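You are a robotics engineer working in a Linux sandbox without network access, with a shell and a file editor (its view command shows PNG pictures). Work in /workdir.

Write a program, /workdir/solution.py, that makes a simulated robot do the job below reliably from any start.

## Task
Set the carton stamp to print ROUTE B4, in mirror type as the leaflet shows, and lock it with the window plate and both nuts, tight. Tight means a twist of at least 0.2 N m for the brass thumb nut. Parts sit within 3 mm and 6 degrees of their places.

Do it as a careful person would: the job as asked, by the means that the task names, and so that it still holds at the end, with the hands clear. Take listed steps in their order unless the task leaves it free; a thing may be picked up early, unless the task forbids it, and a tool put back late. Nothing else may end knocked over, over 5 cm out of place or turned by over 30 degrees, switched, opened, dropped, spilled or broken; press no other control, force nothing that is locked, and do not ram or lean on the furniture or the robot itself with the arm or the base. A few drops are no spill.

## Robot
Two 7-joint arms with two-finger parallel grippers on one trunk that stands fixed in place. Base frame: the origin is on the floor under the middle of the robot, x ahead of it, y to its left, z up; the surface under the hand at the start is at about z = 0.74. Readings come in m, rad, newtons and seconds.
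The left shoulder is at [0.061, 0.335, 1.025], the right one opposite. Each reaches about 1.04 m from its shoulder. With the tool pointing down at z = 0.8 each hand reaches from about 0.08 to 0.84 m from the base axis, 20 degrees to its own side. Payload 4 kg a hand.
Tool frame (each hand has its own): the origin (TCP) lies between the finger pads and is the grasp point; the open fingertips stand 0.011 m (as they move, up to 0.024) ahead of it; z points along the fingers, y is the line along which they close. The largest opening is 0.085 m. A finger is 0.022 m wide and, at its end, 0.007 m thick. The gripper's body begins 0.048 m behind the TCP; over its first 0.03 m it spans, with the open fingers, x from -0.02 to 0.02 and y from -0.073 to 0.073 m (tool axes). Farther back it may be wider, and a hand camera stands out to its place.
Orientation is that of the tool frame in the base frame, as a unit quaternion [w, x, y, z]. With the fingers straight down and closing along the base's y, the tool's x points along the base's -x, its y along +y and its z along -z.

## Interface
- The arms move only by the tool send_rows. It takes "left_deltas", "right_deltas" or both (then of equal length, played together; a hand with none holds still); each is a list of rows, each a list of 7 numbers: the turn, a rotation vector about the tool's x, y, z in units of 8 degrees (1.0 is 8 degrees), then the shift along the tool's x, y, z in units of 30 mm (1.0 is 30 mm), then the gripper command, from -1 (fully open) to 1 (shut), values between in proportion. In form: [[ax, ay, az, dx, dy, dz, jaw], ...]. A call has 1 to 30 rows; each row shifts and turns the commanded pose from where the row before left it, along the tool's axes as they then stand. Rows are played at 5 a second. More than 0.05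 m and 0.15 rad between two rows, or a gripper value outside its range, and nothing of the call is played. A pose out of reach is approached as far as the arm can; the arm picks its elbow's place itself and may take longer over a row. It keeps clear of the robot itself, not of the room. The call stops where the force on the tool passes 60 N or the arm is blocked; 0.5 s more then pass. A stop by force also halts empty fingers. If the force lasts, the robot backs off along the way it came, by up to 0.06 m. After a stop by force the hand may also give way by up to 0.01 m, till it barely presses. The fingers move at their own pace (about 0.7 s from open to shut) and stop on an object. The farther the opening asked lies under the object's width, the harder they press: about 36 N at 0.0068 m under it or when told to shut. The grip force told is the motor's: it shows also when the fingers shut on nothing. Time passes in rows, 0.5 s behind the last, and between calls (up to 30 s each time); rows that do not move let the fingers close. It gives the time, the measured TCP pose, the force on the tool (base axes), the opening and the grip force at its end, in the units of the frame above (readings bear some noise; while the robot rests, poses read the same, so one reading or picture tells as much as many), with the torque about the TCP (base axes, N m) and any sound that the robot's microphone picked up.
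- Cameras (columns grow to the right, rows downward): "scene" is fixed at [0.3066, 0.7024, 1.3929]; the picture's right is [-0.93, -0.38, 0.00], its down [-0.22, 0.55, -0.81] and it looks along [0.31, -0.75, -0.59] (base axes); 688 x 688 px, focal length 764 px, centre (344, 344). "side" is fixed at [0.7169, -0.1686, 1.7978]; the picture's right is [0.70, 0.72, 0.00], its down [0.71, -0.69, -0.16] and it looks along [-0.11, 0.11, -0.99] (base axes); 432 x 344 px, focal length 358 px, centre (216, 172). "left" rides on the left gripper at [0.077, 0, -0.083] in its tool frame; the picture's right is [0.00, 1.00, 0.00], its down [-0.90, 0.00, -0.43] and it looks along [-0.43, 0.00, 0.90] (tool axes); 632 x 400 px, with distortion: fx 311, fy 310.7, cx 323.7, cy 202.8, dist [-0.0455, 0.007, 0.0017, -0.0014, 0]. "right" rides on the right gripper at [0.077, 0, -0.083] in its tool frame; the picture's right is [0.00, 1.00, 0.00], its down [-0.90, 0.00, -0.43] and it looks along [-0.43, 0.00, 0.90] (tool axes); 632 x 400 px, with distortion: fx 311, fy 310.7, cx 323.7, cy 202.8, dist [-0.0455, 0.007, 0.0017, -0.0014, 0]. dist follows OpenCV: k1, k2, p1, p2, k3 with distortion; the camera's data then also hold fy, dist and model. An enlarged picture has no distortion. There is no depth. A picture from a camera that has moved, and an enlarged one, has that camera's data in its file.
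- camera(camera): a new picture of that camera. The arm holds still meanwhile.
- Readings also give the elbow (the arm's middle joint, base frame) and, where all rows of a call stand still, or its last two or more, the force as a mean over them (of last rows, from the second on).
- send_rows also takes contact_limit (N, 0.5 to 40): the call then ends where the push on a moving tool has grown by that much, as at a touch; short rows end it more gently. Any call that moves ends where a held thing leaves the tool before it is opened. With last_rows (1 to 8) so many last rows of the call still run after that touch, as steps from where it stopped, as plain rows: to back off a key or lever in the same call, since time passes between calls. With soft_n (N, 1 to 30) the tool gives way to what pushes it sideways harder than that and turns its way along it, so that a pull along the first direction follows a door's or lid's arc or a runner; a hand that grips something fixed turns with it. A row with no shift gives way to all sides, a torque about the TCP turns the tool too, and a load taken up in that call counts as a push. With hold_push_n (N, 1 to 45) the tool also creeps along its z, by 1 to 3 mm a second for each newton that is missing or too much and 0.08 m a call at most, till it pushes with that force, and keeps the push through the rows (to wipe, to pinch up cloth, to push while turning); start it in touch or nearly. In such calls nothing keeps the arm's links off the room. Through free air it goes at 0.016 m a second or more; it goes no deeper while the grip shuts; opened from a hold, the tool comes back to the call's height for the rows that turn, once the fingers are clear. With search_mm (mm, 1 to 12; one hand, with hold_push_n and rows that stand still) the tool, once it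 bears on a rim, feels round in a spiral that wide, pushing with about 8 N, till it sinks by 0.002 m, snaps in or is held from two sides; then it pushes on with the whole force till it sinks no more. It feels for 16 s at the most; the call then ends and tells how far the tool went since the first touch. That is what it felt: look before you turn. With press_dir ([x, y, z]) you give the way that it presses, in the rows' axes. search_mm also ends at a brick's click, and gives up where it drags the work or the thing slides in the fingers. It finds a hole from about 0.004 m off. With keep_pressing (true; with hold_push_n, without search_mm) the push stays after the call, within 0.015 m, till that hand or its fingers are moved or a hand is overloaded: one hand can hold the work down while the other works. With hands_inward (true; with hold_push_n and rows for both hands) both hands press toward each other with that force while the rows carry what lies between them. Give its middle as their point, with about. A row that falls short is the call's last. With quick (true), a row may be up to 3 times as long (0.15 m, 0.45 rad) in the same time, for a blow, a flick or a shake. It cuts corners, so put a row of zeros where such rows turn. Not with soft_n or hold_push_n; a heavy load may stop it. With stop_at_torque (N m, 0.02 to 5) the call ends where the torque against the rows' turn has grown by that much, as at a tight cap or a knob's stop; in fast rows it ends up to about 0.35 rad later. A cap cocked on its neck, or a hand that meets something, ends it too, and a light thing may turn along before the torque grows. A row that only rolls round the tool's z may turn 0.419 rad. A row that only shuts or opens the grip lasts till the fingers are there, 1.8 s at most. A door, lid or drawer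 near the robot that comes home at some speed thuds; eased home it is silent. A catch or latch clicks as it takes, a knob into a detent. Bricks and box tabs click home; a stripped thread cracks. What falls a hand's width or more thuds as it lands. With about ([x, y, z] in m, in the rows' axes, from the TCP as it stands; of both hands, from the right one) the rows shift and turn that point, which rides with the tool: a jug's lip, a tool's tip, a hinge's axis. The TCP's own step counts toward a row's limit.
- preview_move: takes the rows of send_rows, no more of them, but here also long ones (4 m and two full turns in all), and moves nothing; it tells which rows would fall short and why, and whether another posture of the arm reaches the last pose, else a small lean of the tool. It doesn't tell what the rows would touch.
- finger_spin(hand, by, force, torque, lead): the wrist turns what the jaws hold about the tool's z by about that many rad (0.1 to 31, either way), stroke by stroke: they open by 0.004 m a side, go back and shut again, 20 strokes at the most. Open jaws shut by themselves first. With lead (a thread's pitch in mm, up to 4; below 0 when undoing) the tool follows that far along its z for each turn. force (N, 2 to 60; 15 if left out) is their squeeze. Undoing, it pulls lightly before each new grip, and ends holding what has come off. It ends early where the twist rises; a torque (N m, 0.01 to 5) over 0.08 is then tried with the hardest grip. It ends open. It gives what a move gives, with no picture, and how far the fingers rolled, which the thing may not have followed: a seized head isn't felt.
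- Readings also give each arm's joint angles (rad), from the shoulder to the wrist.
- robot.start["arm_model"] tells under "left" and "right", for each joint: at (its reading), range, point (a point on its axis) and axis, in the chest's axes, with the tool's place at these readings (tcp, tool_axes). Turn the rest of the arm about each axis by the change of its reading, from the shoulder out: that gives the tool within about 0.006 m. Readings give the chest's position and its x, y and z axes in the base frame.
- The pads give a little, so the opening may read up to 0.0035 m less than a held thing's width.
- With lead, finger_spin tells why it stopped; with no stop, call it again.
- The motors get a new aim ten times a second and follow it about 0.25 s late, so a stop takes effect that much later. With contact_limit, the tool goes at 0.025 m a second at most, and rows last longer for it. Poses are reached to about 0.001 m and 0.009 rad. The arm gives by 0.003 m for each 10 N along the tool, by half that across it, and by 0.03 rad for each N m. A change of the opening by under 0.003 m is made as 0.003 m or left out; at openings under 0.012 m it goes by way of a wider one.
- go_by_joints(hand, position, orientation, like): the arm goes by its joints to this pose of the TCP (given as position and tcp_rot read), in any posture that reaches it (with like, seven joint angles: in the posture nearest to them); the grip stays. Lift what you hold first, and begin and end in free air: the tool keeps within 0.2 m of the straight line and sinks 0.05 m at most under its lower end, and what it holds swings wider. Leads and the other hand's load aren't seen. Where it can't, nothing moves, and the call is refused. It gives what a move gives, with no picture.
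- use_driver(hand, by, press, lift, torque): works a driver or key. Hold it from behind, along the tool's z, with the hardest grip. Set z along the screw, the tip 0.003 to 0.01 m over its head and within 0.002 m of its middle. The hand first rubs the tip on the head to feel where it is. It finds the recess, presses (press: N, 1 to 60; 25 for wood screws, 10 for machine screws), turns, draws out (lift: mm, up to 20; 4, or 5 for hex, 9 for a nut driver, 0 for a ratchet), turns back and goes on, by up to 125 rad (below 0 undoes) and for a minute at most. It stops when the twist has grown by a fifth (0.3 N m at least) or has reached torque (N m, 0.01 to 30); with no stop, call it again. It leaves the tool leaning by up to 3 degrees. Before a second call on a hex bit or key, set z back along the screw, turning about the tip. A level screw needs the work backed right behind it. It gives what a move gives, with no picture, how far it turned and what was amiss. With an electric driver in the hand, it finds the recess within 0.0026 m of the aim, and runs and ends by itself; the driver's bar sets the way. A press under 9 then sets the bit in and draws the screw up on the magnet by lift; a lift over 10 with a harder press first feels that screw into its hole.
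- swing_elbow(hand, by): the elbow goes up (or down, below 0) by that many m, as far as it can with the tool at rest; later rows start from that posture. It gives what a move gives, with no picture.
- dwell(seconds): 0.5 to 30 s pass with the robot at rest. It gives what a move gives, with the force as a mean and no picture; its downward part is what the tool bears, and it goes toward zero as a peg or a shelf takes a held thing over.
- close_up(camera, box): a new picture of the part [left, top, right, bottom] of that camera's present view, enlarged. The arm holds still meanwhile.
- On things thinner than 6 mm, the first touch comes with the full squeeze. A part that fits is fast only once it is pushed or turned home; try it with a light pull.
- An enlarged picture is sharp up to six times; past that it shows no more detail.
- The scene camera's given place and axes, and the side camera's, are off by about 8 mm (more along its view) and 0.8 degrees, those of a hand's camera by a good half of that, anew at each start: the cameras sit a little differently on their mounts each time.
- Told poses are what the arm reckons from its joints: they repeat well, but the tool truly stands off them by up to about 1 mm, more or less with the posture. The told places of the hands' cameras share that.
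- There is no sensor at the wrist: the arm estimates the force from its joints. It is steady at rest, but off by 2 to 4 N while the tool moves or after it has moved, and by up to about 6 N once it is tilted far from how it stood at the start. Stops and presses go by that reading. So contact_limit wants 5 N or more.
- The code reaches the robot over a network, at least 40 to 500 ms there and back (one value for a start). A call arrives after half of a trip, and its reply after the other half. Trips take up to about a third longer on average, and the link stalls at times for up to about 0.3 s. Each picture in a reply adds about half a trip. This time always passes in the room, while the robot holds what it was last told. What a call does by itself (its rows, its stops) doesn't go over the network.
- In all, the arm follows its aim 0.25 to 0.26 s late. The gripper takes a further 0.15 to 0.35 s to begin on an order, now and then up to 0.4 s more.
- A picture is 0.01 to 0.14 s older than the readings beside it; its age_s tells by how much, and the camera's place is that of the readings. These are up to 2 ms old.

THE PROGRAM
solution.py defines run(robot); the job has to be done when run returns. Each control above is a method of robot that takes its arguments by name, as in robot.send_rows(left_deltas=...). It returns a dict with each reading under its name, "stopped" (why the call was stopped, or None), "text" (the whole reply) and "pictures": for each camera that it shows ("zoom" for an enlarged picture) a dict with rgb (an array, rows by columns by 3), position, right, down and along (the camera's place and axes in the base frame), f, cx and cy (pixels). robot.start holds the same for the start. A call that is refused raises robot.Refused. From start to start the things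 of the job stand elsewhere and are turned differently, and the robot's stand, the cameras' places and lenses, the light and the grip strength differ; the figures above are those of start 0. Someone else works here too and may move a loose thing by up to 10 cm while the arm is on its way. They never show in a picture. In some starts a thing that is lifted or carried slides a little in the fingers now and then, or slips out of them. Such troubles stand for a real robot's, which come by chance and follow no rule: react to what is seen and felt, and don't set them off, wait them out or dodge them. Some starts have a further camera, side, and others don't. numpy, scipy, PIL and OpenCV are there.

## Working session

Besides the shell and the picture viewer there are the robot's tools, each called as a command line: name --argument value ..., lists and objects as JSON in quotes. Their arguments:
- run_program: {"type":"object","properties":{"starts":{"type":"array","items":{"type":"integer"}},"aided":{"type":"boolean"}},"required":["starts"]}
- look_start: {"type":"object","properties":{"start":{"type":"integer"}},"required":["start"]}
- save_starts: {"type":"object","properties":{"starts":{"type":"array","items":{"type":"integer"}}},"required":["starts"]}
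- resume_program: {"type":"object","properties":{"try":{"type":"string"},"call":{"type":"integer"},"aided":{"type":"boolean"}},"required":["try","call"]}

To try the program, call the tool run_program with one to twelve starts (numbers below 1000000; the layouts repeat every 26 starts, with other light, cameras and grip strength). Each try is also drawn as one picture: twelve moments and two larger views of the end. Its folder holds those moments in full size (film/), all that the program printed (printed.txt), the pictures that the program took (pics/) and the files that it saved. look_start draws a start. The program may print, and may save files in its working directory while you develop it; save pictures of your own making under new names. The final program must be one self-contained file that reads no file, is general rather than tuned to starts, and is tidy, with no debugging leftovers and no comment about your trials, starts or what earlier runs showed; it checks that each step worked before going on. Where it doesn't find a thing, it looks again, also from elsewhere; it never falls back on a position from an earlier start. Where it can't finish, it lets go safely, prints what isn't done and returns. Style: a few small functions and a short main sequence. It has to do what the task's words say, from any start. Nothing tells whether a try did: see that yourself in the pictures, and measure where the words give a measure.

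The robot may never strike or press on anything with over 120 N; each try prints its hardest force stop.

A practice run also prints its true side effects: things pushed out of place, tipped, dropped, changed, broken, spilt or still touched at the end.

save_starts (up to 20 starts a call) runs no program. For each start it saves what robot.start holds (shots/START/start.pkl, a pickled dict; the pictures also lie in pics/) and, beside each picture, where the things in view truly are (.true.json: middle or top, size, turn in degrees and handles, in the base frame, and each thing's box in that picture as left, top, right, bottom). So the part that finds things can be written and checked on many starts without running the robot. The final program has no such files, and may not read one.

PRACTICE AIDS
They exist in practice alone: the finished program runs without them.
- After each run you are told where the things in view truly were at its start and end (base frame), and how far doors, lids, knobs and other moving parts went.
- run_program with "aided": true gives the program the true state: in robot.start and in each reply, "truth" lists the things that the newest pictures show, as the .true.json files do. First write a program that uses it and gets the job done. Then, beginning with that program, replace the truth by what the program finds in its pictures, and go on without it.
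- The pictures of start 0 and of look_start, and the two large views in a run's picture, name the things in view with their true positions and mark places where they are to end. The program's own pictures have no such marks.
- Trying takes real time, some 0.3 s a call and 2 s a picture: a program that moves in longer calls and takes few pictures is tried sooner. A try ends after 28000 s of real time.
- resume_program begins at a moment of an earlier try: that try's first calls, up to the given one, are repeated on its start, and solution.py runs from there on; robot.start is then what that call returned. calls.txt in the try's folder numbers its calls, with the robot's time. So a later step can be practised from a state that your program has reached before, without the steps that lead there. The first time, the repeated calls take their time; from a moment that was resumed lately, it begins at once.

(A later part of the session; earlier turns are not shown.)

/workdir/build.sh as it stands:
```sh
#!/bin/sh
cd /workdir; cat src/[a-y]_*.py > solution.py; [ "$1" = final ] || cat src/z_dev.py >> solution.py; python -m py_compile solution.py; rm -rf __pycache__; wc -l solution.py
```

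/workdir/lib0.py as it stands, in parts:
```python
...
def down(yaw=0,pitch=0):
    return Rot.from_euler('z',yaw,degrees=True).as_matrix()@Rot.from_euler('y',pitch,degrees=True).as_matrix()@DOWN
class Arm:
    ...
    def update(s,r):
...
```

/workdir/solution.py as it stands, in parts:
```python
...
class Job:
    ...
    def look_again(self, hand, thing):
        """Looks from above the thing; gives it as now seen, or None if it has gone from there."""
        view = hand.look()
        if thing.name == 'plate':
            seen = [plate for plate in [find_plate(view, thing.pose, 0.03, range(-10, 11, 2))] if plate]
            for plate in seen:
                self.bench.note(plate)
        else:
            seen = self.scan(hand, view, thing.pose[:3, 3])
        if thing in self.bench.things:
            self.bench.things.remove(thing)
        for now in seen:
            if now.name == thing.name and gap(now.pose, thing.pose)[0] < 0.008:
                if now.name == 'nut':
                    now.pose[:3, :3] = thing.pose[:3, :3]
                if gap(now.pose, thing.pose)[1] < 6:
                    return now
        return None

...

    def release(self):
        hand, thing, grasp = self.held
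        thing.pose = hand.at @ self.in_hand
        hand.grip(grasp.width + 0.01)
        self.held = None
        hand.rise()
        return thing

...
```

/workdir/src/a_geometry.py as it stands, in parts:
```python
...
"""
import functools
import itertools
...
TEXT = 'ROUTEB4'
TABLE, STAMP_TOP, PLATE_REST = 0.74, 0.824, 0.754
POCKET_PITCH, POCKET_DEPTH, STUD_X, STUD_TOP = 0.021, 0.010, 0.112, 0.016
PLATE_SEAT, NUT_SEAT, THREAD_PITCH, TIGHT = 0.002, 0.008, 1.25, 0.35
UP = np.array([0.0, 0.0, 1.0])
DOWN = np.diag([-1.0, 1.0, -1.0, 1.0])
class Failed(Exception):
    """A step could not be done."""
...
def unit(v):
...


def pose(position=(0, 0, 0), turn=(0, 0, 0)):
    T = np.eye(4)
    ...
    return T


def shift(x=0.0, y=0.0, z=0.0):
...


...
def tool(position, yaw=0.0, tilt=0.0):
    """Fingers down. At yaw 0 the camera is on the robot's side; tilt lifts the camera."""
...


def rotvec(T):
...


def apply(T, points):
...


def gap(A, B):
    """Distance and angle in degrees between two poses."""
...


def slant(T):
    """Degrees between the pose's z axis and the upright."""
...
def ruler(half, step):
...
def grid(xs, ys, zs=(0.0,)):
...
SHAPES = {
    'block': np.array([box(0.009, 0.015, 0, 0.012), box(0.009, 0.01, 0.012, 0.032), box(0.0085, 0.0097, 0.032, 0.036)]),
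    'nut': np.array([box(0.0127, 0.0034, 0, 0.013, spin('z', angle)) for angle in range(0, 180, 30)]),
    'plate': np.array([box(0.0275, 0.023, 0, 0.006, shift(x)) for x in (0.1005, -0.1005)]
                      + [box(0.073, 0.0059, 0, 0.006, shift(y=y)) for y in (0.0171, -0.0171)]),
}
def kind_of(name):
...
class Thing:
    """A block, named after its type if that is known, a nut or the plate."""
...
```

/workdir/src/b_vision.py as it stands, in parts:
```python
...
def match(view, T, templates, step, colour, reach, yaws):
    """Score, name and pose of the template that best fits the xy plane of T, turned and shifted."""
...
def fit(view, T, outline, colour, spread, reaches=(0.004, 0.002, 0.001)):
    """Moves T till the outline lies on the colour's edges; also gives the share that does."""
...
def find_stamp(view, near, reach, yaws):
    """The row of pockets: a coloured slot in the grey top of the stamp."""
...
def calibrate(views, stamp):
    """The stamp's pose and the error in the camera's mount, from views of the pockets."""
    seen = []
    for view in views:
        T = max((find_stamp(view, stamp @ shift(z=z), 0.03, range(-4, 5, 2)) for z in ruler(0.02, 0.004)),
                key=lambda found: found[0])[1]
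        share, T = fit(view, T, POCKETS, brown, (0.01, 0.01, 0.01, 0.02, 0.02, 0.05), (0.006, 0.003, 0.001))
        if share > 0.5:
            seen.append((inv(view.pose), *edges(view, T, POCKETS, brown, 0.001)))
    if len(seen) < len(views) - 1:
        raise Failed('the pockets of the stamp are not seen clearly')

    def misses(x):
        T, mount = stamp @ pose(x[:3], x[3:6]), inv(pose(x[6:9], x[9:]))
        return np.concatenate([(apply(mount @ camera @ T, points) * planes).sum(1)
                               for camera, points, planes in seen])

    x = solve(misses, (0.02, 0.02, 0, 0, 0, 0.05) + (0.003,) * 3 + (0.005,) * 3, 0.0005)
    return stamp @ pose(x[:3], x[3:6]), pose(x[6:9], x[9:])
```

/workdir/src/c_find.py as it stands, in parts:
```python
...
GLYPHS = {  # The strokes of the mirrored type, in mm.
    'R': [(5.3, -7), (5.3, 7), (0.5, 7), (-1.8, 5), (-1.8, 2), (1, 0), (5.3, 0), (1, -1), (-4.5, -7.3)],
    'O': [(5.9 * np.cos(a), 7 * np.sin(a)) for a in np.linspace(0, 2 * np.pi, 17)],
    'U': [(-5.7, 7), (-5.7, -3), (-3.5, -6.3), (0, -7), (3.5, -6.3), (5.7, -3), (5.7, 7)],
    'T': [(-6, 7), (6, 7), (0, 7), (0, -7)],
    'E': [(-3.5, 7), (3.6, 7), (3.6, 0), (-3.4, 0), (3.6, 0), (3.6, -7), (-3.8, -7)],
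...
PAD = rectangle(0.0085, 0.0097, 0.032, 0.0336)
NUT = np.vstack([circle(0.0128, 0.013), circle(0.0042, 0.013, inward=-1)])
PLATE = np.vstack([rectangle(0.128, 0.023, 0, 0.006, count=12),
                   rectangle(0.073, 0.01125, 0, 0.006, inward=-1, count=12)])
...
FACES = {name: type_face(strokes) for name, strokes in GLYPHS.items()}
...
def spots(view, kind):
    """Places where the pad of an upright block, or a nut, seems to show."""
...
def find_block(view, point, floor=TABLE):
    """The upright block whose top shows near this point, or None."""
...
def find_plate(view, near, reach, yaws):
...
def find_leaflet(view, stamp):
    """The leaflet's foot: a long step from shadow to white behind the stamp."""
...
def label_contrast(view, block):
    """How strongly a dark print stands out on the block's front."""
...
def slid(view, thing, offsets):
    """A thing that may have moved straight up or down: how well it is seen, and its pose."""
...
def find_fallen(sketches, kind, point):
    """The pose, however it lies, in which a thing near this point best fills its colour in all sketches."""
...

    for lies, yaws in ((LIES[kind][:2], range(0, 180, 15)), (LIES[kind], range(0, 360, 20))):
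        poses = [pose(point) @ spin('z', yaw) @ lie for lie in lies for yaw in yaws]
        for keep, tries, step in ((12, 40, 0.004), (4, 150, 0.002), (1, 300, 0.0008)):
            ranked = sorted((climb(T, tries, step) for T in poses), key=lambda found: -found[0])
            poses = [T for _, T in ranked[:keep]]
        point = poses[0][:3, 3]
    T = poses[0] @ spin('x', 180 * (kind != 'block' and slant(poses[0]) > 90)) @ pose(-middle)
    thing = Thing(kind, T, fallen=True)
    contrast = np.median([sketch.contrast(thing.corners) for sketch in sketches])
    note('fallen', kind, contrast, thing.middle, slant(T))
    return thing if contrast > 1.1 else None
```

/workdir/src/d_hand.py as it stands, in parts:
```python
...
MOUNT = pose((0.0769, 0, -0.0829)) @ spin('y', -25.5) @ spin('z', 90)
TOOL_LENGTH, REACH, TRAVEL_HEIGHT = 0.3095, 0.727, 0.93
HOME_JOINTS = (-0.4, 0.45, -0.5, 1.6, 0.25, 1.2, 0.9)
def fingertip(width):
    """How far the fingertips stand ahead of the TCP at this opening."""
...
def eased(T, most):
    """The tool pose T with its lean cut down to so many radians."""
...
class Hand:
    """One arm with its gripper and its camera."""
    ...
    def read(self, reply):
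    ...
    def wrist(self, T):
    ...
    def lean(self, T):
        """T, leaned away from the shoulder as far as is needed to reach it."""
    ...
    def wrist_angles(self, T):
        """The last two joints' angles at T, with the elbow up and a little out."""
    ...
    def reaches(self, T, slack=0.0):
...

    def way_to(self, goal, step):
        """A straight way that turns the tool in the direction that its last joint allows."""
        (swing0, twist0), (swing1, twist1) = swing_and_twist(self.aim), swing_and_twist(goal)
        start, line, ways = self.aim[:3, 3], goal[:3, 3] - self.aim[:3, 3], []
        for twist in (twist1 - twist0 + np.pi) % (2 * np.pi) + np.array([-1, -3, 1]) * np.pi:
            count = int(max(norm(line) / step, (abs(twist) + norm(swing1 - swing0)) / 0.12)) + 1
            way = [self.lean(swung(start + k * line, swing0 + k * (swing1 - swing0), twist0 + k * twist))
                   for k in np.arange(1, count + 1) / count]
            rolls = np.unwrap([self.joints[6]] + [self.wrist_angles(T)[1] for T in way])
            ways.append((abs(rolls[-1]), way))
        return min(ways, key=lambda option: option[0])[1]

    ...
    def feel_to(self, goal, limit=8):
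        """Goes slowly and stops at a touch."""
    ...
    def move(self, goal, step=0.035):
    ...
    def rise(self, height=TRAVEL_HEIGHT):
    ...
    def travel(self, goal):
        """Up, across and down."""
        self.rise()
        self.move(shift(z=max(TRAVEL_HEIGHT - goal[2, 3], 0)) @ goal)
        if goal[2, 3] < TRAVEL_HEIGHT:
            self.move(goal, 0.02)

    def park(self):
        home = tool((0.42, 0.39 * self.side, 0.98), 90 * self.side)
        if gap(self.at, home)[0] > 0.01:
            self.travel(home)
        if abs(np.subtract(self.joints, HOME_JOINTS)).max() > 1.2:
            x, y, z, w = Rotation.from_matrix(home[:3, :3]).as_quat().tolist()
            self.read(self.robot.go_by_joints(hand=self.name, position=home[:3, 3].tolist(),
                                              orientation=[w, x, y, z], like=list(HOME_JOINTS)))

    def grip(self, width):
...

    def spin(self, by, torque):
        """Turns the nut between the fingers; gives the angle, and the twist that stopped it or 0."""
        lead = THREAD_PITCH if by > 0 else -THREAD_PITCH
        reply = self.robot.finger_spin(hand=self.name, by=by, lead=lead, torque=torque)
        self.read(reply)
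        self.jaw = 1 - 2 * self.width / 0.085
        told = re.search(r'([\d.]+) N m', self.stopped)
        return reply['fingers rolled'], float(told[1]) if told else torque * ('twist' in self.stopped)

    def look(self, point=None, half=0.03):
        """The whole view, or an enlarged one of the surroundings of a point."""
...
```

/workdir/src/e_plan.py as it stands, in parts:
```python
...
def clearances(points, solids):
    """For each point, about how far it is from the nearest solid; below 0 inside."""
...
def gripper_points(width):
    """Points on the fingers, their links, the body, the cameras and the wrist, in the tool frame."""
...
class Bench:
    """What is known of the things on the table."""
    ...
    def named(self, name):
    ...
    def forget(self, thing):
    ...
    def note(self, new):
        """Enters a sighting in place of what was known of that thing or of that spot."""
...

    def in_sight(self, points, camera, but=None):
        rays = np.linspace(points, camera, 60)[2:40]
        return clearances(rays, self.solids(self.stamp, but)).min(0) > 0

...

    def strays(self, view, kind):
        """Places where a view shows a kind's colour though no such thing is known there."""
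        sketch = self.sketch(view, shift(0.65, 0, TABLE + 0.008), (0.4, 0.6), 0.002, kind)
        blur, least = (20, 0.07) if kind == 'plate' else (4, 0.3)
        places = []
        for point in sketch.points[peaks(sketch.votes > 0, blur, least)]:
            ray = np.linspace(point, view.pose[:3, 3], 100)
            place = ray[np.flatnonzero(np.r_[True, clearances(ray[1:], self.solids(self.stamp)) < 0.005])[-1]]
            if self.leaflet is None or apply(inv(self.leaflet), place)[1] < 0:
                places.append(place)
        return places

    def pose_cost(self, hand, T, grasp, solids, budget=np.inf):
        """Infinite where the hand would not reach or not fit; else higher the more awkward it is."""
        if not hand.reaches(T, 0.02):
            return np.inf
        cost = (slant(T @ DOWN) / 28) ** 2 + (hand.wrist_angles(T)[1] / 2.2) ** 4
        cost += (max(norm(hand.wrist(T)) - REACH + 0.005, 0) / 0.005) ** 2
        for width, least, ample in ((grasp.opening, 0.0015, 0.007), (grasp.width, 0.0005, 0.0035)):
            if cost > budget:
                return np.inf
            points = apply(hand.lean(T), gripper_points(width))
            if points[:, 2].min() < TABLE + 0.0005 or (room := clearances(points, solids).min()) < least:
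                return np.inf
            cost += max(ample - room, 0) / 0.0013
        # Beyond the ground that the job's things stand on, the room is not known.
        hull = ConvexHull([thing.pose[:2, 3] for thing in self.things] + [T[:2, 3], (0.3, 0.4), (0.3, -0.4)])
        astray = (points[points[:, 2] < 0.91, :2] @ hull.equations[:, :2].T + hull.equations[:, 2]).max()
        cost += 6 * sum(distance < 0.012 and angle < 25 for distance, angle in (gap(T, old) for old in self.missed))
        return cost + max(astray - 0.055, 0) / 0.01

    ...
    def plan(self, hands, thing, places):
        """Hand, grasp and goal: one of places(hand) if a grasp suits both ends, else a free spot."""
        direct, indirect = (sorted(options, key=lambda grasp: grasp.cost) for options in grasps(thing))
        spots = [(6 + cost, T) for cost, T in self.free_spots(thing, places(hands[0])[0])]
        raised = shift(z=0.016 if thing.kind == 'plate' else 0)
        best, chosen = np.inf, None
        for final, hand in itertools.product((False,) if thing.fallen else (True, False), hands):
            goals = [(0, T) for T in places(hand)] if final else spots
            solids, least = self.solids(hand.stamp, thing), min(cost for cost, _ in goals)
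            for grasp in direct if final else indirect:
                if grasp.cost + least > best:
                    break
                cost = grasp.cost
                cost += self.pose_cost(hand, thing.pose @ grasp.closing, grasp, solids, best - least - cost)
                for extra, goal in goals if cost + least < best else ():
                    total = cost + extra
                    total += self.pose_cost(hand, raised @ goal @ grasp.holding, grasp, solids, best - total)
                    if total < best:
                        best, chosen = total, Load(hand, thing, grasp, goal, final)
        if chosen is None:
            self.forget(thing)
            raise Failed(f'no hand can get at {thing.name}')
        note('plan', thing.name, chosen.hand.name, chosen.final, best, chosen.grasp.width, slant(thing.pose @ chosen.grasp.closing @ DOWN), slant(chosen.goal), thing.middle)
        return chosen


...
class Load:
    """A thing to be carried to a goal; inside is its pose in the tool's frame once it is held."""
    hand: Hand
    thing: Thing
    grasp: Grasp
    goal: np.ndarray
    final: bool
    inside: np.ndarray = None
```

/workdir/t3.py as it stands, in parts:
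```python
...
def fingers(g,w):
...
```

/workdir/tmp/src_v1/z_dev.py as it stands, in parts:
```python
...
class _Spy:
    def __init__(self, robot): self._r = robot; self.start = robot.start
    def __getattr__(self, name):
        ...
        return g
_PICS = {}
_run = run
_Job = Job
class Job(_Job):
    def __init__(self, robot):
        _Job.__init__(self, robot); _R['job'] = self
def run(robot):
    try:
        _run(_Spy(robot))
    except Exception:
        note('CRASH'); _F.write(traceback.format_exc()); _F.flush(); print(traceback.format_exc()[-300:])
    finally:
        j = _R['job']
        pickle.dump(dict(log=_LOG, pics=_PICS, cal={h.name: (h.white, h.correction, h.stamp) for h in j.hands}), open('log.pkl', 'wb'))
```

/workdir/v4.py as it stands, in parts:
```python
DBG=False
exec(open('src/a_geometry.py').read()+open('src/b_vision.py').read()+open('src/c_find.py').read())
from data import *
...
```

```bash
cd /workdir; mkdir -p tmp/src_v2a && cp src/* tmp/src_v2a/; cat > src/f_job.py <<'EOF'
# ---------------------------------------------------------------- looking about

SURVEY = [((0.67, 0.17, 1.06), 25), ((0.53, 0.10, 1.04), 15)]
FURTHER_SURVEY = [((0.62, 0.02, 1.04), 25), ((0.72, 0.30, 1.04), 30), ((0.50, 0.30, 1.02), 10)]
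CALIBRATION = [((0, 0.03, 0.08), 270, 0), ((0, 0.07, 0.16), 180, 20), ((0, -0.05, 0.10), 180, 15),
               ((0, 0.0, 0.07), 90, 0), ((-0.01, 0.03, 0.16), 90, -10), ((-0.02, 0.04, 0.08), 30, 0)]
FIND = {'block': find_block, 'nut': find_nut}


class Scout:
    """Moves the hands' cameras about and keeps the bench up to date."""

    def __init__(self, robot):
        self.bench, self.hands = Bench(), [Hand(robot, 'left'), Hand(robot, 'right')]

    def go(self, hand, T, opening=0.085):
        """Takes an empty hand there, with the other one out of the way."""
        self.hands[hand is self.hands[0]].park()
        if gap(hand.at, T)[0] > 0.01:
            hand.rise()
        hand.grip(opening)
        hand.travel(T)

    def overviews(self, hands, *rounds):
        for poses, hand in itertools.product(rounds, hands):
            for position, tilt in poses:
                self.go(hand, tool(np.multiply(position, (1, hand.side, 1)), 180, tilt))
                yield hand, hand.look()

    def viewpoints(self, point, back):
        """Hands and poses, so far back from a point, from which it can be seen."""
        solids, options = self.bench.solids(self.bench.stamp), []
        for hand, yaw in itertools.product(self.hands, range(0, 360, 30)):
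            T = hand.lean(shift(*point[:2]) @ spin('z', yaw) @ tool((-back, 0, TRAVEL_HEIGHT)))
            clear = clearances(apply(T, gripper_points(0.085)), solids).min() > 0.02
            if clear and hand.reaches(T) and self.bench.in_sight(point, (T @ MOUNT)[:3, 3]):
                options.append((hand, T))
        return options

    def measure_stamp(self, hand):
        """Each arm measures the stamp for itself, and on it the mount of its camera."""
        for _, view in self.overviews([hand], SURVEY, FURTHER_SURVEY):
            score, stamp = find_stamp(view, shift(0.65, 0, STAMP_TOP) @ spin('z', -90), 0.3, range(-40, 41, 4))
            if score > 0.7:
                hand.white, views = hand.white * np.median(view.rgb.reshape(-1, 3), 0), []
                for offset, yaw, tilt in CALIBRATION:
                    hand.move(tool(stamp[:3, 3] + np.multiply(offset, (1, hand.side, 1)), yaw * hand.side, tilt))
                    views.append(hand.look(stamp[:3, 3], 0.11))
                if measured := calibrate(views, stamp):
                    hand.stamp, hand.correction = measured
                    return hand.stamp
        raise Failed('the stamp is not in sight')

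    def get_ready(self):
        bench = self.bench
        for hand in self.hands:
            bench.stamp = self.measure_stamp(hand)
            for _, view in self.overviews([hand], SURVEY):
                score, leaflet = find_leaflet(view, hand.stamp)
                if score > bench.leaflet_score:
                    bench.leaflet_score, bench.leaflet = score, leaflet
                near = hand.stamp @ shift(z=PLATE_REST - STAMP_TOP)
                if bench.rest is None and (plate := find_plate(view, near, 0.3, range(-45, 46, 3))):
                    bench.rest = plate.pose
                    bench.note(plate)
                self.scan(hand, view)

    def scan(self, hand, view):
        """Notes the blocks and nuts that stand in a view and are not known yet, each from an enlarged picture."""
        bench = self.bench
        for kind, find in FIND.items():
            for point in spots(view, kind):
                new = all(norm(point[:2] - thing.pose[:2, 3]) > 0.012 for thing in bench.things)
                if new and bench.in_sight(point + 0.006 * UP, view.pose[:3, 3]):
                    if thing := find(hand.look(point), point):
                        bench.note(thing)

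    def inspect(self, point, kind):
        """Makes out from three sides how a stray thing lies, and notes it."""
        triples = itertools.combinations(self.viewpoints(point + 0.01 * UP, 0.09), 3)
        triples = [triple for triple in triples if triple[0][0] is triple[2][0]]
        half, views = 0.17 if kind == 'plate' else 0.04, []
        for hand, T in max(triples, key=spread, default=()):
            self.go(hand, T)
            views.append(hand.look(point, half + 0.015))
        thing = views and find_fallen([self.bench.portrait(view, point, half, kind) for view in views], kind, point)
        if thing and kind == 'block' and not thing.fallen:
            thing = next(filter(None, (find_block(view, thing.pose[:3, 3]) for view in views)), None)
        if thing:
            self.bench.note(thing)

    def locate(self, name, goal):
        """The thing of this name that is nearest to the goal, or a fallen block that may be it."""
        bench, kind, inspected = self.bench, kind_of(name), []
        looks, strays = self.overviews(self.hands, SURVEY, FURTHER_SURVEY), []
        while not (known := bench.named(name) or bench.named(kind)):
            if strays:
                point = strays.pop()
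                if all(norm(point - other) > 0.02 for other in inspected):
                    inspected.append(point)
                    self.inspect(point, kind)
            elif look := next(looks, None):
                self.scan(*look)
                strays = bench.strays(look[1], kind)
                note('strays', name, strays)
            else:
                raise Failed(f'{name} is not in sight')
        return min(known, key=lambda thing: gap(thing.pose, goal)[0])

    def find_front(self, block):
        """An O looks the same upside down; only its front bears a label."""
        options = []
        for face in (block.pose, block.pose @ spin('z', 180)):
            label = apply(face, (0, -0.012, 0.018))
            options += [(unit((T @ MOUNT)[:3, 3] - label) @ face[:3, 1] + T[2, 2], hand, T, face)
                        for hand, T in self.viewpoints(label, 0.04)]
        for _, hand, T, face in sorted(options, key=lambda option: option[0])[:5]:
            self.go(hand, T)
            block.pose = face
            if not self.look_again(hand, block):
                return
            contrast = label_contrast(hand.look(block.middle), block.pose)
            note('label', contrast)
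            if not 0.2 < contrast < 0.35:
                block.pose, block.front_known = block.pose @ spin('z', 180 * (contrast < 0.3)), True
                return
        raise Failed('the label of the O cannot be made out')

    def look_again(self, hand, thing):
        """Tells whether the thing is still where it was, and brings its pose up to date."""
        view = hand.look()
        if thing.kind == 'plate':
            seen = find_plate(view, thing.pose, 0.02, range(-10, 11, 2))
        else:
            seen = FIND[thing.kind](hand.look(thing.middle), thing.pose[:3, 3])
        there = False
        if seen and seen.name == thing.name:
            turns = {'nut': range(360), 'O': (0, 180)}.get(thing.name, [0])
            now = min((seen.pose @ spin('z', turn) for turn in turns), key=lambda T: gap(T, thing.pose)[1])
            note('seen', thing.name, gap(now, thing.pose))
            thing.pose, there = now, gap(now, thing.pose)[1] < 15
        if not there:
            note('gone', thing.name)
            self.bench.forget(thing)
        self.scan(hand, view)
        return there


def spread(viewpoints):
    return min(gap(A, B)[1] for (_, A), (_, B) in itertools.combinations(viewpoints, 2))


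# ---------------------------------------------------------------- handling

PECKS = sorted(grid(ruler(0.002, 0.001), ruler(0.002, 0.001)).reshape(-1, 3), key=norm)[:21]


def allow_for_sliding(load):
    """Looks whether the held thing has slid down in the fingers."""
    hand = load.hand
    held = Thing(load.thing.name, hand.at @ load.inside)
    view = hand.look(None if held.kind == 'plate' else held.middle)
    share, now = slid(view, held, (0, -0.004, -0.008, -0.012))
    note('slid', share, (now - held.pose)[2, 3] * 1000)
    if share > 0.3:
        load.inside = inv(hand.at) @ now


def lower(load, free, slack, pecks=PECKS):
    """Lowers the held thing from free above its goal; after meeting a rim it tries again a little aside."""
    hand = load.hand
    hand.travel(shift(z=free + 0.025) @ load.goal @ inv(load.inside))
    if not load.thing.fallen:
        allow_for_sliding(load)
    for peck in pecks:
        target = load.goal @ pose(peck) @ inv(load.inside)
        hand.move(shift(z=free + 0.004) @ target, 0.01)
        hand.feel_to(shift(z=-0.007) @ target)
        note('touch', peck[:2] * 1000, (hand.at - target)[:3, 3] * 1000, bool(hand.stopped))
        if not hand.stopped:
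            break
        if hand.at[2, 3] < target[2, 3] + slack:
            return
        hand.rise(target[2, 3] + free + 0.006)
    raise Failed(f'{load.thing.name} does not go into its place')


def set_down(load):
    lower(load, 0.008, 0.01, PECKS[:1])
    load.hand.release()


class Job(Scout):
    """The steps of the job."""

    def __init__(self, robot):
        super().__init__(robot)
        self.spare = {}

    def pick(self, thing, places):
        """One try at taking a thing; gives the load, or None if the plan has to be made anew."""
        bench = self.bench
        if thing.name == 'O' and not thing.front_known:
            return self.find_front(thing)
        load = bench.plan(self.hands, thing, places)
        hand, grasp, hover = load.hand, load.grasp, shift(z=0.11)
        self.go(hand, eased(hover @ thing.pose @ grasp.closing, 0.3), grasp.opening)
        if not thing.fallen and not self.look_again(hand, thing):
            return None
        target = thing.pose @ grasp.closing
        if bench.pose_cost(hand, target, grasp, bench.solids(hand.stamp, thing)) == np.inf:
            note('no longer fits')
            return None
        bench.tried.append(target)
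        hand.move(hover @ target)
        hand.move(shift(z=0.04) @ target, 0.02)
        if not hand.feel_to(target, 10):
            hand.move(shift(z=0.0007) @ hand.at)
        if hand.at[2, 3] < target[2, 3] + 0.003:
            hand.grip(0)
        note('gripped', thing.name, hand.width, (hand.at - target)[:3, 3] * 1000)
        if abs(hand.width - grasp.width + 0.0005) > 0.002:
            hand.release()
            bench.forget(thing)
            return None
        # The pads centre and square the thing; along them it stays as it stood.
        off = inv(hand.at) @ hand.lean(target) @ inv(hand.lean(target)) @ target
        load.inside = pose(off[:3, 3] * (1, 0, 1), rotvec(off) * (0, 1, 0)) @ inv(grasp.holding)
        hand.load = load
        dev_hold(load)
        return load

    def bring(self, name, places, put):
        """Fetches a thing and has put() set it into one of its places; starts over where that goes wrong."""
        patience, reason = 20, f'{name} could not be taken'
        while patience > 0:
            load = None
            try:
                load = self.pick(self.locate(name, places(self.hands[0])[0]), places)
                if load and load.final:
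                    put(load)
                    load.thing.placed, self.bench.tried = True, []
                    return load
                if load:
                    set_down(load)
                    load.thing.pose = load.goal
                    if load.thing.fallen:
                        self.bench.forget(load.thing)
            except Lost:
                note('LOST', name, load.hand.at[:3, 3])
                self.spare = self.spare or {spare.name: spare.pose for spare in self.bench.things
                                            if spare.name in set(GLYPHS) - set(TEXT)}
                self.bench.forget(load.thing)
                load.hand.release()
            except Failed as trouble:
                note('FAILED', str(trouble))
                patience, reason = patience - 4, trouble
                self.let_go()
            patience -= 1
        raise Failed(reason)

    def let_go(self):
        """Puts what is held back where it was taken, and lifts the hands."""
        for hand in self.hands:
            if load := hand.load:
                load.goal = load.thing.pose
                with contextlib.suppress(Lost, Failed):
                    set_down(load)
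                self.bench.forget(load.thing)
            hand.release()

    def feel_height(self, hand, T, opening):
        """How far above the origin of the tool pose T the fingertips meet something."""
        target = T @ shift(z=-fingertip(opening))
        self.go(hand, shift(z=0.025) @ target, opening)
        hand.feel_to(shift(z=-0.006) @ target)
        height = hand.at[2, 3] - target[2, 3]
        hand.rise()
        note('height', height * 1000)
        return height

    def set_type(self, index):
        def put(load):
            lower(load, POCKET_DEPTH, 0.005)
            load.hand.release()
            top = load.goal @ shift(z=0.0348)
            for hand, T in [(load.hand, load.hand.aim)] + self.viewpoints(top[:3, 3] + 0.004 * UP, 0.0)[::4]:
                self.go(hand, T)
                view = hand.look(top[:3, 3])
                score, name, seen = match(view, top, FACES, 0.0005, orange, 0.003, (0, 180))
                note('set', score, name, gap(seen, top))
                if score > 0.6 and name == TEXT[index] and (name == 'O' or gap(seen, top)[1] < 90):
                    load.thing.pose = load.goal
                    return
            raise Lost

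        self.bring(TEXT[index], lambda hand: [hand.stamp @ shift((3 - index) * POCKET_PITCH, 0, -POCKET_DEPTH)], put)

    def lay_plate(self):
        def put(load):
            # The fingertips land on the stamp first; from there the studs guide the plate down.
            lower(load, STUD_TOP + 0.008, 0.0175)
            load.hand.release()
            load.thing.pose = load.goal
            options = [(hand, hand.stamp @ shift(z=NUT_SEAT) @ spin('z', yaw) @ DOWN)
                       for hand in self.hands for yaw in (0, 180)]
            hand, T = min(options, key=lambda option: option[0].strain(option[1]))
            if not any(abs(self.feel_height(hand, T, 0.028)) < 0.0035 for _ in range(2)):
                raise Lost

        self.bring('plate', lambda hand: [hand.stamp @ shift(z=PLATE_SEAT)], put)

    def turn_nut(self, load, by, torque):
        """Turns a nut on its stud, from the height at which it was last seen."""
        hand, nut = load.hand, load.thing
        if not hand.load:
            over = pose((*load.goal[:2, 3], nut.pose[2, 3] + 0.0045 + fingertip(0.0255)), rotvec(load.goal @ load.grasp.holding))
            self.go(hand, over, 0.037)
        hand.load = None
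        rolled, twist = hand.spin(by, torque)
        share, now = slid(hand.look(nut.middle), nut, (0, -0.002, -0.004))
        note('spin', by, rolled, twist, share, now[2, 3] * 1000 - 800, hand.at[2, 3] * 1000 - 800)
        if share > 0.3:
            nut.pose = now
        return rolled, twist, share > 0.3

    def run_down(self, load):
        """Sets a nut on its stud and turns it till it meets the plate."""
        lower(load, 0.002, 0.003, PECKS[:3])
        load.thing.pose, turned = load.goal, 0
        for _ in range(8):
            rolled, twist, seen = self.turn_nut(load, 12.5, 0.06)
            turned += rolled
            if not seen:
                raise Lost
            if twist and turned > 30:
                return
        raise Failed('a nut does not run down its stud')

    def start_nut(self, side):
        return self.bring('nut', lambda hand: [hand.stamp @ shift(STUD_X * side, 0, STUD_TOP) @ spin('z', yaw)
                                               for yaw in range(0, 360, 30)], self.run_down)

    def lock(self):
        """One nut alone would tip the plate, so the first is eased off till the second is down too."""
        first = self.start_nut(1)
        self.turn_nut(first, -5.5, 1)
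        first.hand.release()
        second = self.start_nut(-1)
        for _ in range(3):
            twists = [self.turn_nut(load, 12.5, TIGHT)[1] for load in (second, first, second)]
            heights = [self.feel_height(load.hand, load.goal @ shift(z=NUT_SEAT + 0.013 - STUD_TOP) @ pose(turn=rotvec(load.grasp.holding)), 0)
                       for load in (first, second)]
            if min(twists) >= 0.25 and max(heights) < 0.0022:
                return
            if heights[1] > heights[0]:
                first, second = second, first
            self.turn_nut(second, -8, 1)
            first, second = second, first
        raise Failed('the nuts do not come tight with the plate level')

    def tidy_up(self):
        """Puts back any spare type that a falling thing has knocked."""
        for name, home in self.spare.items():
            for thing in self.bench.named(name):
                self.bench.forget(thing)
            distance, angle = gap(self.locate(name, home).pose, home)
            if distance > 0.03 or angle > 20:
                self.bring(name, lambda hand: [home], set_down)


def run(robot):
    job = Job(robot)
    steps = {'finding the stamp and the parts': job.get_ready}
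    steps.update({f'setting the {name}': functools.partial(job.set_type, index) for index, name in enumerate(TEXT)})
    steps.update({'laying the plate': job.lay_plate, 'tightening the nuts': job.lock, 'tidying up': job.tidy_up})
    try:
        for step in list(steps):
            steps[step]()
            del steps[step]
        print('The stamp is set to ROUTE B4 and locked.')
    except (Failed, robot.Refused) as trouble:
        print(f'Stopped: {trouble}. Not done: {", ".join(steps)}.')
    for hand in job.hands:
        with contextlib.suppress(Failed, robot.Refused):
            job.let_go()
            hand.park()
EOF
python - <<'EOF'
import re
def sub(f,a,b,n=1):
    s=open(f).read(); assert a in s,(f,a); open(f,'w').write(s.replace(a,b) if n==0 else s.replace(a,b,n))
sub('src/a_geometry.py','import functools','import contextlib\nimport functools')
sub('src/b_vision.py',"        raise Failed('the pockets of the stamp are not seen clearly')","        return None")
sub('src/b_vision.py','''from views of the pockets."""''','''from views of the pockets; or None."""''')
sub('src/e_plan.py','missed','tried',0)
sub('src/e_plan.py','''    def strays(self''','''    def portrait(self, view, point, half, kind):
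        """A sketch that faces the camera; what known things hide does not count against the thing."""
        sketch = self.sketch(view, pose(point, rotvec(view.pose)), (half, half), half / 45, kind)
        sketch.votes[(sketch.votes < 0) & ~self.in_sight(sketch.points, view.pose[:3, 3])] = 0
        return sketch

    def strays(self''')
sub('src/e_plan.py','''        cost = (slant(T @ DOWN) / 28) ** 2 + (hand.wrist_angles(T)[1] / 2.2) ** 4
        cost += (max(norm(hand.wrist(T)) - REACH + 0.005, 0) / 0.005) ** 2
''','''        cost = hand.strain(T)
''')
sub('src/e_plan.py','''    def in_sight(self, points, camera, but=None):
        rays = np.linspace(points, camera, 60)[2:40]
        return clearances(rays, self.solids(self.stamp, but)).min(0) > 0''','''    def in_sight(self, points, camera):
        rays = np.linspace(points, camera, 60)[2:40]
        return clearances(rays, self.solids(self.stamp)).min(0) > 0''')
sub('src/d_hand.py','''    def way_to(self''','''    def strain(self, T):
        """Grows as the tool leans, and as the last joint or the reach nears its end."""
        stretch = max(norm(self.wrist(T)) - REACH + 0.005, 0) / 0.005
        return (slant(T @ DOWN) / 28) ** 2 + (self.wrist_angles(T)[1] / 2.2) ** 4 + stretch ** 2

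    def way_to(self''')
sub('src/d_hand.py','''        """Up, across and down."""
        self.rise()
        self.move(shift(z=max(TRAVEL_HEIGHT - goal[2, 3], 0)) @ goal)
        if goal[2, 3] < TRAVEL_HEIGHT:
            self.move(goal, 0.02)
''','''        """Up, across and down, unless the goal is at hand."""
        distance, angle = gap(self.at, goal)
        if distance > 0.01 or angle > 5:
            self.rise()
            self.move(shift(z=max(TRAVEL_HEIGHT - goal[2, 3], 0)) @ goal)
        if goal[2, 3] < TRAVEL_HEIGHT:
            self.move(goal, 0.02)
''')
sub('src/d_hand.py','''    def spin(self, by''','''    def release(self):
        """Opens a little and rises."""
        self.load = None
        self.grip(self.width + 0.008 if self.jaw == 1 else self.width)
        self.rise()

    def spin(self, by''')
sub('src/c_find.py','''    thing = Thing(kind, T, fallen=True)
    contrast = np.median([sketch.contrast(thing.corners) for sketch in sketches])
    note('fallen', kind, contrast, thing.middle, slant(T))
    return thing if contrast > 1.1 else None
''','''    contrast = np.median([sketch.contrast(apply(T, SHAPES[kind])) for sketch in sketches])
    note('fallen', kind, contrast, apply(T, middle), slant(T))
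    return as_it_lies(kind, T) if contrast > 1.1 else None


def as_it_lies(kind, T):
    """The thing at about T: levelled if it stands on the table or the plate on its rest, else fallen."""
    if kind == 'plate' and T[1, 0] > 0:
        T = T @ spin('z', 180)
    foot = apply(T, SHAPES[kind] * (1, 1, 0))[..., 2]
    for floor in (TABLE, PLATE_REST) if kind == 'plate' else (TABLE,):
        if slant(T) < 15 and abs(foot - floor).max() < 0.005:
            return Thing(kind, pose((*T[:2, 3], floor), np.arctan2(T[1, 0], T[0, 0]) * UP))
    return Thing(kind, T, fallen=True)
''')
sub('src/z_dev.py','_PICS = {}','''_PICS = {}
def dev_hold(load):
    hand, thing = load.hand, load.thing
    T = hand.at @ load.inside
    if thing.fallen: return
    if thing.name == 'plate':
        share, now = fit(hand.look(), T, PLATE, blue, (0.003, 0.003, 0, 0, 0, 0.01))
    elif thing.name == 'nut':
        share, now = fit(hand.look(T[:3, 3] + 0.01 * UP), T, NUT, yellow, (0.003, 0.003, 0, 0, 0, 0))
    else:
        share, now = fit(hand.look(T[:3, 3] + 0.02 * UP), T, PAD, orange, (0.003, 0.003, 0, 0, 0, 0.02))
    d = inv(T) @ now
    note('hold', share, d[:2, 3] * 1000, np.degrees(rotvec(d))[2], 'cam', apply(inv(T), (hand.at @ MOUNT)[:3, 3]) * 1000)''')
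sub('src/z_dev.py',"self._r = robot; self.start = robot.start","self._r = robot; self.start = robot.start; self.Refused = robot.Refused")
EOF
./build.sh; python -m pyflakes solution.py 2>/dev/null | head
```

```text
1325 solution.py
```

```bash
cd /workdir; cat > sub.py <<'EOF'
def sub(f,a,b,n=1):
    f='/workdir/src/'+[x for x in __import__('os').listdir('/workdir/src') if x.startswith(f)][0]
    s=open(f).read(); assert a in s,(f,a); open(f,'w').write(s.replace(a,b) if n==0 else s.replace(a,b,n))
def between(f,a,b,new):
    f='/workdir/src/'+[x for x in __import__('os').listdir('/workdir/src') if x.startswith(f)][0]
    s=open(f).read(); i=s.index(a); j=s.index(b,i) if b else len(s); open(f,'w').write(s[:i]+new+s[j:])
EOF
python - <<'EOF'
from sub import *
sub('f','off = inv(hand.at) @ hand.lean(target) @ inv(hand.lean(target)) @ target','off = inv(hand.at) @ target')
sub('d','''        self.grip(self.width + 0.008 if self.jaw == 1 else self.width)
''','''        if self.jaw == 1:
            self.grip(self.width + 0.008)
''')
sub('d','''            self.read(self.robot.go_by_joints(hand=self.name, position=home[:3, 3].tolist(),
                                              orientation=[w, x, y, z], like=list(HOME_JOINTS)))
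''','''            with contextlib.suppress(self.robot.Refused):
                self.read(self.robot.go_by_joints(hand=self.name, position=home[:3, 3].tolist(),
                                                  orientation=[w, x, y, z], like=list(HOME_JOINTS)))
''')
sub('d','''        self.jaw = 1 - 2 * self.width / 0.085
''','''        self.jaw = 1 if reply[self.name + '_grasp_force'] > 5 else 1 - 2 * self.width / 0.085
''')
sub('f','''        hand.rise(target[2, 3] + free + 0.006)
''','')
sub('e','Load(hand, thing, grasp, goal, final)','Load(hand, thing, grasp, thing.pose, goal, final)')
sub('e','''    goal: np.ndarray
''','''    origin: np.ndarray
    goal: np.ndarray
''')
sub('f','load.goal = load.thing.pose','load.goal = load.origin')
sub('f','''        target = thing.pose @ grasp.closing
''','''        load.origin, target = thing.pose, thing.pose @ grasp.closing
''')
between('f','    def turn_nut(','    def tidy_up(','''    def turn_nut(self, load, by, torque):
        """Turns a nut on its stud, from the height at which it was last seen; gives the twist that stopped it."""
        hand, nut = load.hand, load.thing
        if hand.jaw < 1 or not hand.load:
            self.go(hand, over_stud(load, nut.pose[2, 3] + 0.0045 + fingertip(0.0255)), 0.037)
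        hand.load = None
        rolled, twist = hand.spin(by, torque)
        share, now = slid(hand.look(nut.middle), nut, (0, -0.002, -0.004))
        note('spin', by, rolled, twist, hand.width, share, now[2, 3] * 1000 - 800, hand.at[2, 3] * 1000 - 800)
        if share > 0.3:
            nut.pose = now
        return twist

    def run_down(self, load):
        """Sets a nut on its stud and turns it till it meets the plate; takes it off again if it does not."""
        hand, nut = load.hand, load.thing
        lower(load, 0.002, 0.003, PECKS[:1])
        nut.pose = load.goal
        for _ in range(7):
            twist = self.turn_nut(load, 12.5, 0.06)
            if hand.width < 0.02:
                raise Lost
            if twist and nut.pose[2, 3] < STAMP_TOP + NUT_SEAT + 0.0025:
                return
        for _ in range(5):
            self.turn_nut(load, -12.5, 1)
            if hand.jaw == 1:
                hand.load = load
                break
        raise Failed('a nut does not run down its stud')

    def start_nut(self, side):
        def studs(hand):
            return [hand.stamp @ shift(STUD_X * side, 0, STUD_TOP) @ spin('z', yaw) for yaw in range(0, 360, 30)]

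        return self.bring('nut', studs, self.run_down)

    def lock(self):
        """One nut alone would tip the plate, so the first is eased off till the second is down too."""
        first = self.start_nut(1)
        self.turn_nut(first, -5.5, 1)
        second = self.start_nut(-1)
        for _ in range(3):
            twists = [self.turn_nut(load, 12.5, TIGHT) for load in (second, first, second)]
            heights = [self.feel_height(load.hand, over_stud(load, STAMP_TOP + NUT_SEAT + 0.013), 0)
                       for load in (second, first)]
            if min(twists) > 0.25 and max(heights) < 0.0022:
                return
            if heights[0] < heights[1]:
                first, second = second, first
            self.turn_nut(first, -8, 1)
        raise Failed('the nuts do not come tight with the plate level')

''')
sub('f','''class Job(Scout):''','''def over_stud(load, z):
    return pose((*load.goal[:2, 3], z), rotvec(load.goal @ load.grasp.holding))


class Job(Scout):''')
sub('f','if hand.jaw < 1 or not hand.load:','if not hand.load:')
EOF
./build.sh
```

```text
1335 solution.py
```

run_program --starts '[2,3]' --aided true

```text
start 2: the program ran to its end; ended at 1196 s after 375 calls; force stops 0; side effects: none; picture: runs/016_start2/film.png
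truly, at the start (base frame, m): letter r block middle [0.779, 0.323, 0.758], turned 157.0 degrees; letter o block middle [0.775, -0.179, 0.758], turned 78.0 degrees; letter u block middle [0.533, 0.05, 0.758], turned 156.0 degrees; letter t block middle [0.45, 0.063, 0.758], turned 97.0 degrees; letter e block middle [0.587, 0.074, 0.758], turned -14.0 degrees; letter b block middle [0.715, 0.339, 0.758], turned -127.0 degrees; figure four block middle [0.744, 0.106, 0.758], turned -14.0 degrees; window plate middle [0.795, 0.07, 0.757], turned -90.0 degrees; brass thumb nut middle [0.735, 0.228, 0.746], turned -80.0 degrees; brass thumb nut middle [0.72, -0.19, 0.746], turned 39.0 degrees; figure seven block middle [0.635, -0.19, 0.758], turned -95.0 degrees; carton stamp middle [0.665, 0.07, 0.795], turned -90.0 degrees
truly, at the end (base frame, m): letter r block middle [0.665, 0.007, 0.832], turned -91.0 degrees; letter o block middle [0.665, 0.029, 0.832], turned -90.0 degrees; letter u block middle [0.665, 0.049, 0.832], turned -91.0 degrees; letter t block middle [0.665, 0.07, 0.832], turned -90.0 degrees; letter e block middle [0.665, 0.091, 0.832], turned -90.0 degrees; letter b block middle [0.665, 0.113, 0.832], turned -90.0 degrees; figure four block middle [0.665, 0.133, 0.832], turned -91.0 degrees; window plate middle [0.665, 0.071, 0.829], turned -90.0 degrees; brass thumb nut middle [0.666, 0.182, 0.838], turned -32.0 degrees; brass thumb nut middle [0.664, -0.042, 0.838], turned -18.0 degrees; black thumb nut middle [0.575, 0.582, 0.746], turned 90.0 degrees; figure two block middle [0.675, 0.27, 0.758], turned -96.0 degrees; black thumb nut middle [0.633, 0.582, 0.746], turned 90.0 degrees; figure seven block middle [0.635, -0.19, 0.758], turned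 -95.0 degrees; black thumb nut middle [0.575, 0.64, 0.746], turned 90.0 degrees; arch beam middle [0.697, 0.553, 0.748], turned -90.0 degrees
The stamp is set to ROUTE B4 and locked.

start 3: the program ran to its end; ended at 887 s after 534 calls; force stops 0; side effects: none; picture: runs/016_start3/film.png
truly, at the start (base frame, m): letter r block middle [0.498, 0.229, 0.758], turned -32.0 degrees; letter o block middle [0.745, -0.269, 0.758], turned -3.0 degrees; letter u block middle [0.549, -0.273, 0.758], turned 38.0 degrees; letter t block middle [0.59, -0.059, 0.758], turned 2.0 degrees; letter e block middle [0.555, 0.052, 0.758], turned -144.0 degrees; letter b block middle [0.844, -0.064, 0.758], turned -6.0 degrees; figure four block middle [0.529, -0.045, 0.758], turned 92.0 degrees; window plate middle [0.795, -0.08, 0.757], turned -90.0 degrees; brass thumb nut middle [0.623, 0.133, 0.746], turned 64.0 degrees; brass thumb nut middle [0.426, -0.339, 0.746], turned -155.0 degrees; figure two block middle [0.675, 0.12, 0.758], turned -96.0 degrees; carton stamp middle [0.665, -0.08, 0.795], turned -90.0 degrees
truly, at the end (base frame, m): letter r block middle [0.666, -0.142, 0.832], turned -90.0 degrees; letter o block middle [0.666, -0.122, 0.832], turned -90.0 degrees; letter u block middle [0.666, -0.101, 0.832], turned -90.0 degrees; letter t block middle [0.665, -0.08, 0.832], turned -90.0 degrees; letter e block middle [0.666, -0.058, 0.832], turned -90.0 degrees; letter b block middle [0.846, -0.065, 0.758], turned -6.0 degrees; figure four block middle [0.529, -0.045, 0.758], turned 92.0 degrees; window plate middle [0.795, -0.08, 0.757], turned -90.0 degrees; brass thumb nut middle [0.623, 0.133, 0.746], turned 64.0 degrees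; brass thumb nut middle [0.426, -0.339, 0.746], turned -155.0 degrees; black thumb nut middle [0.575, 0.432, 0.746], turned 90.0 degrees; black thumb nut middle [0.575, 0.49, 0.746], turned 90.0 degrees; figure seven block middle [0.635, -0.34, 0.758], turned -95.0 degrees; black thumb nut middle [0.633, 0.432, 0.746], turned 90.0 degrees; black thumb nut middle [0.633, 0.49, 0.746], turned 90.0 degrees; arch beam middle [0.697, 0.403, 0.748], turned -90.0 degrees
Stopped: B does not go into its place. Not done: setting the B, setting the 4, laying the plate, tightening the nuts, tidying up.
```

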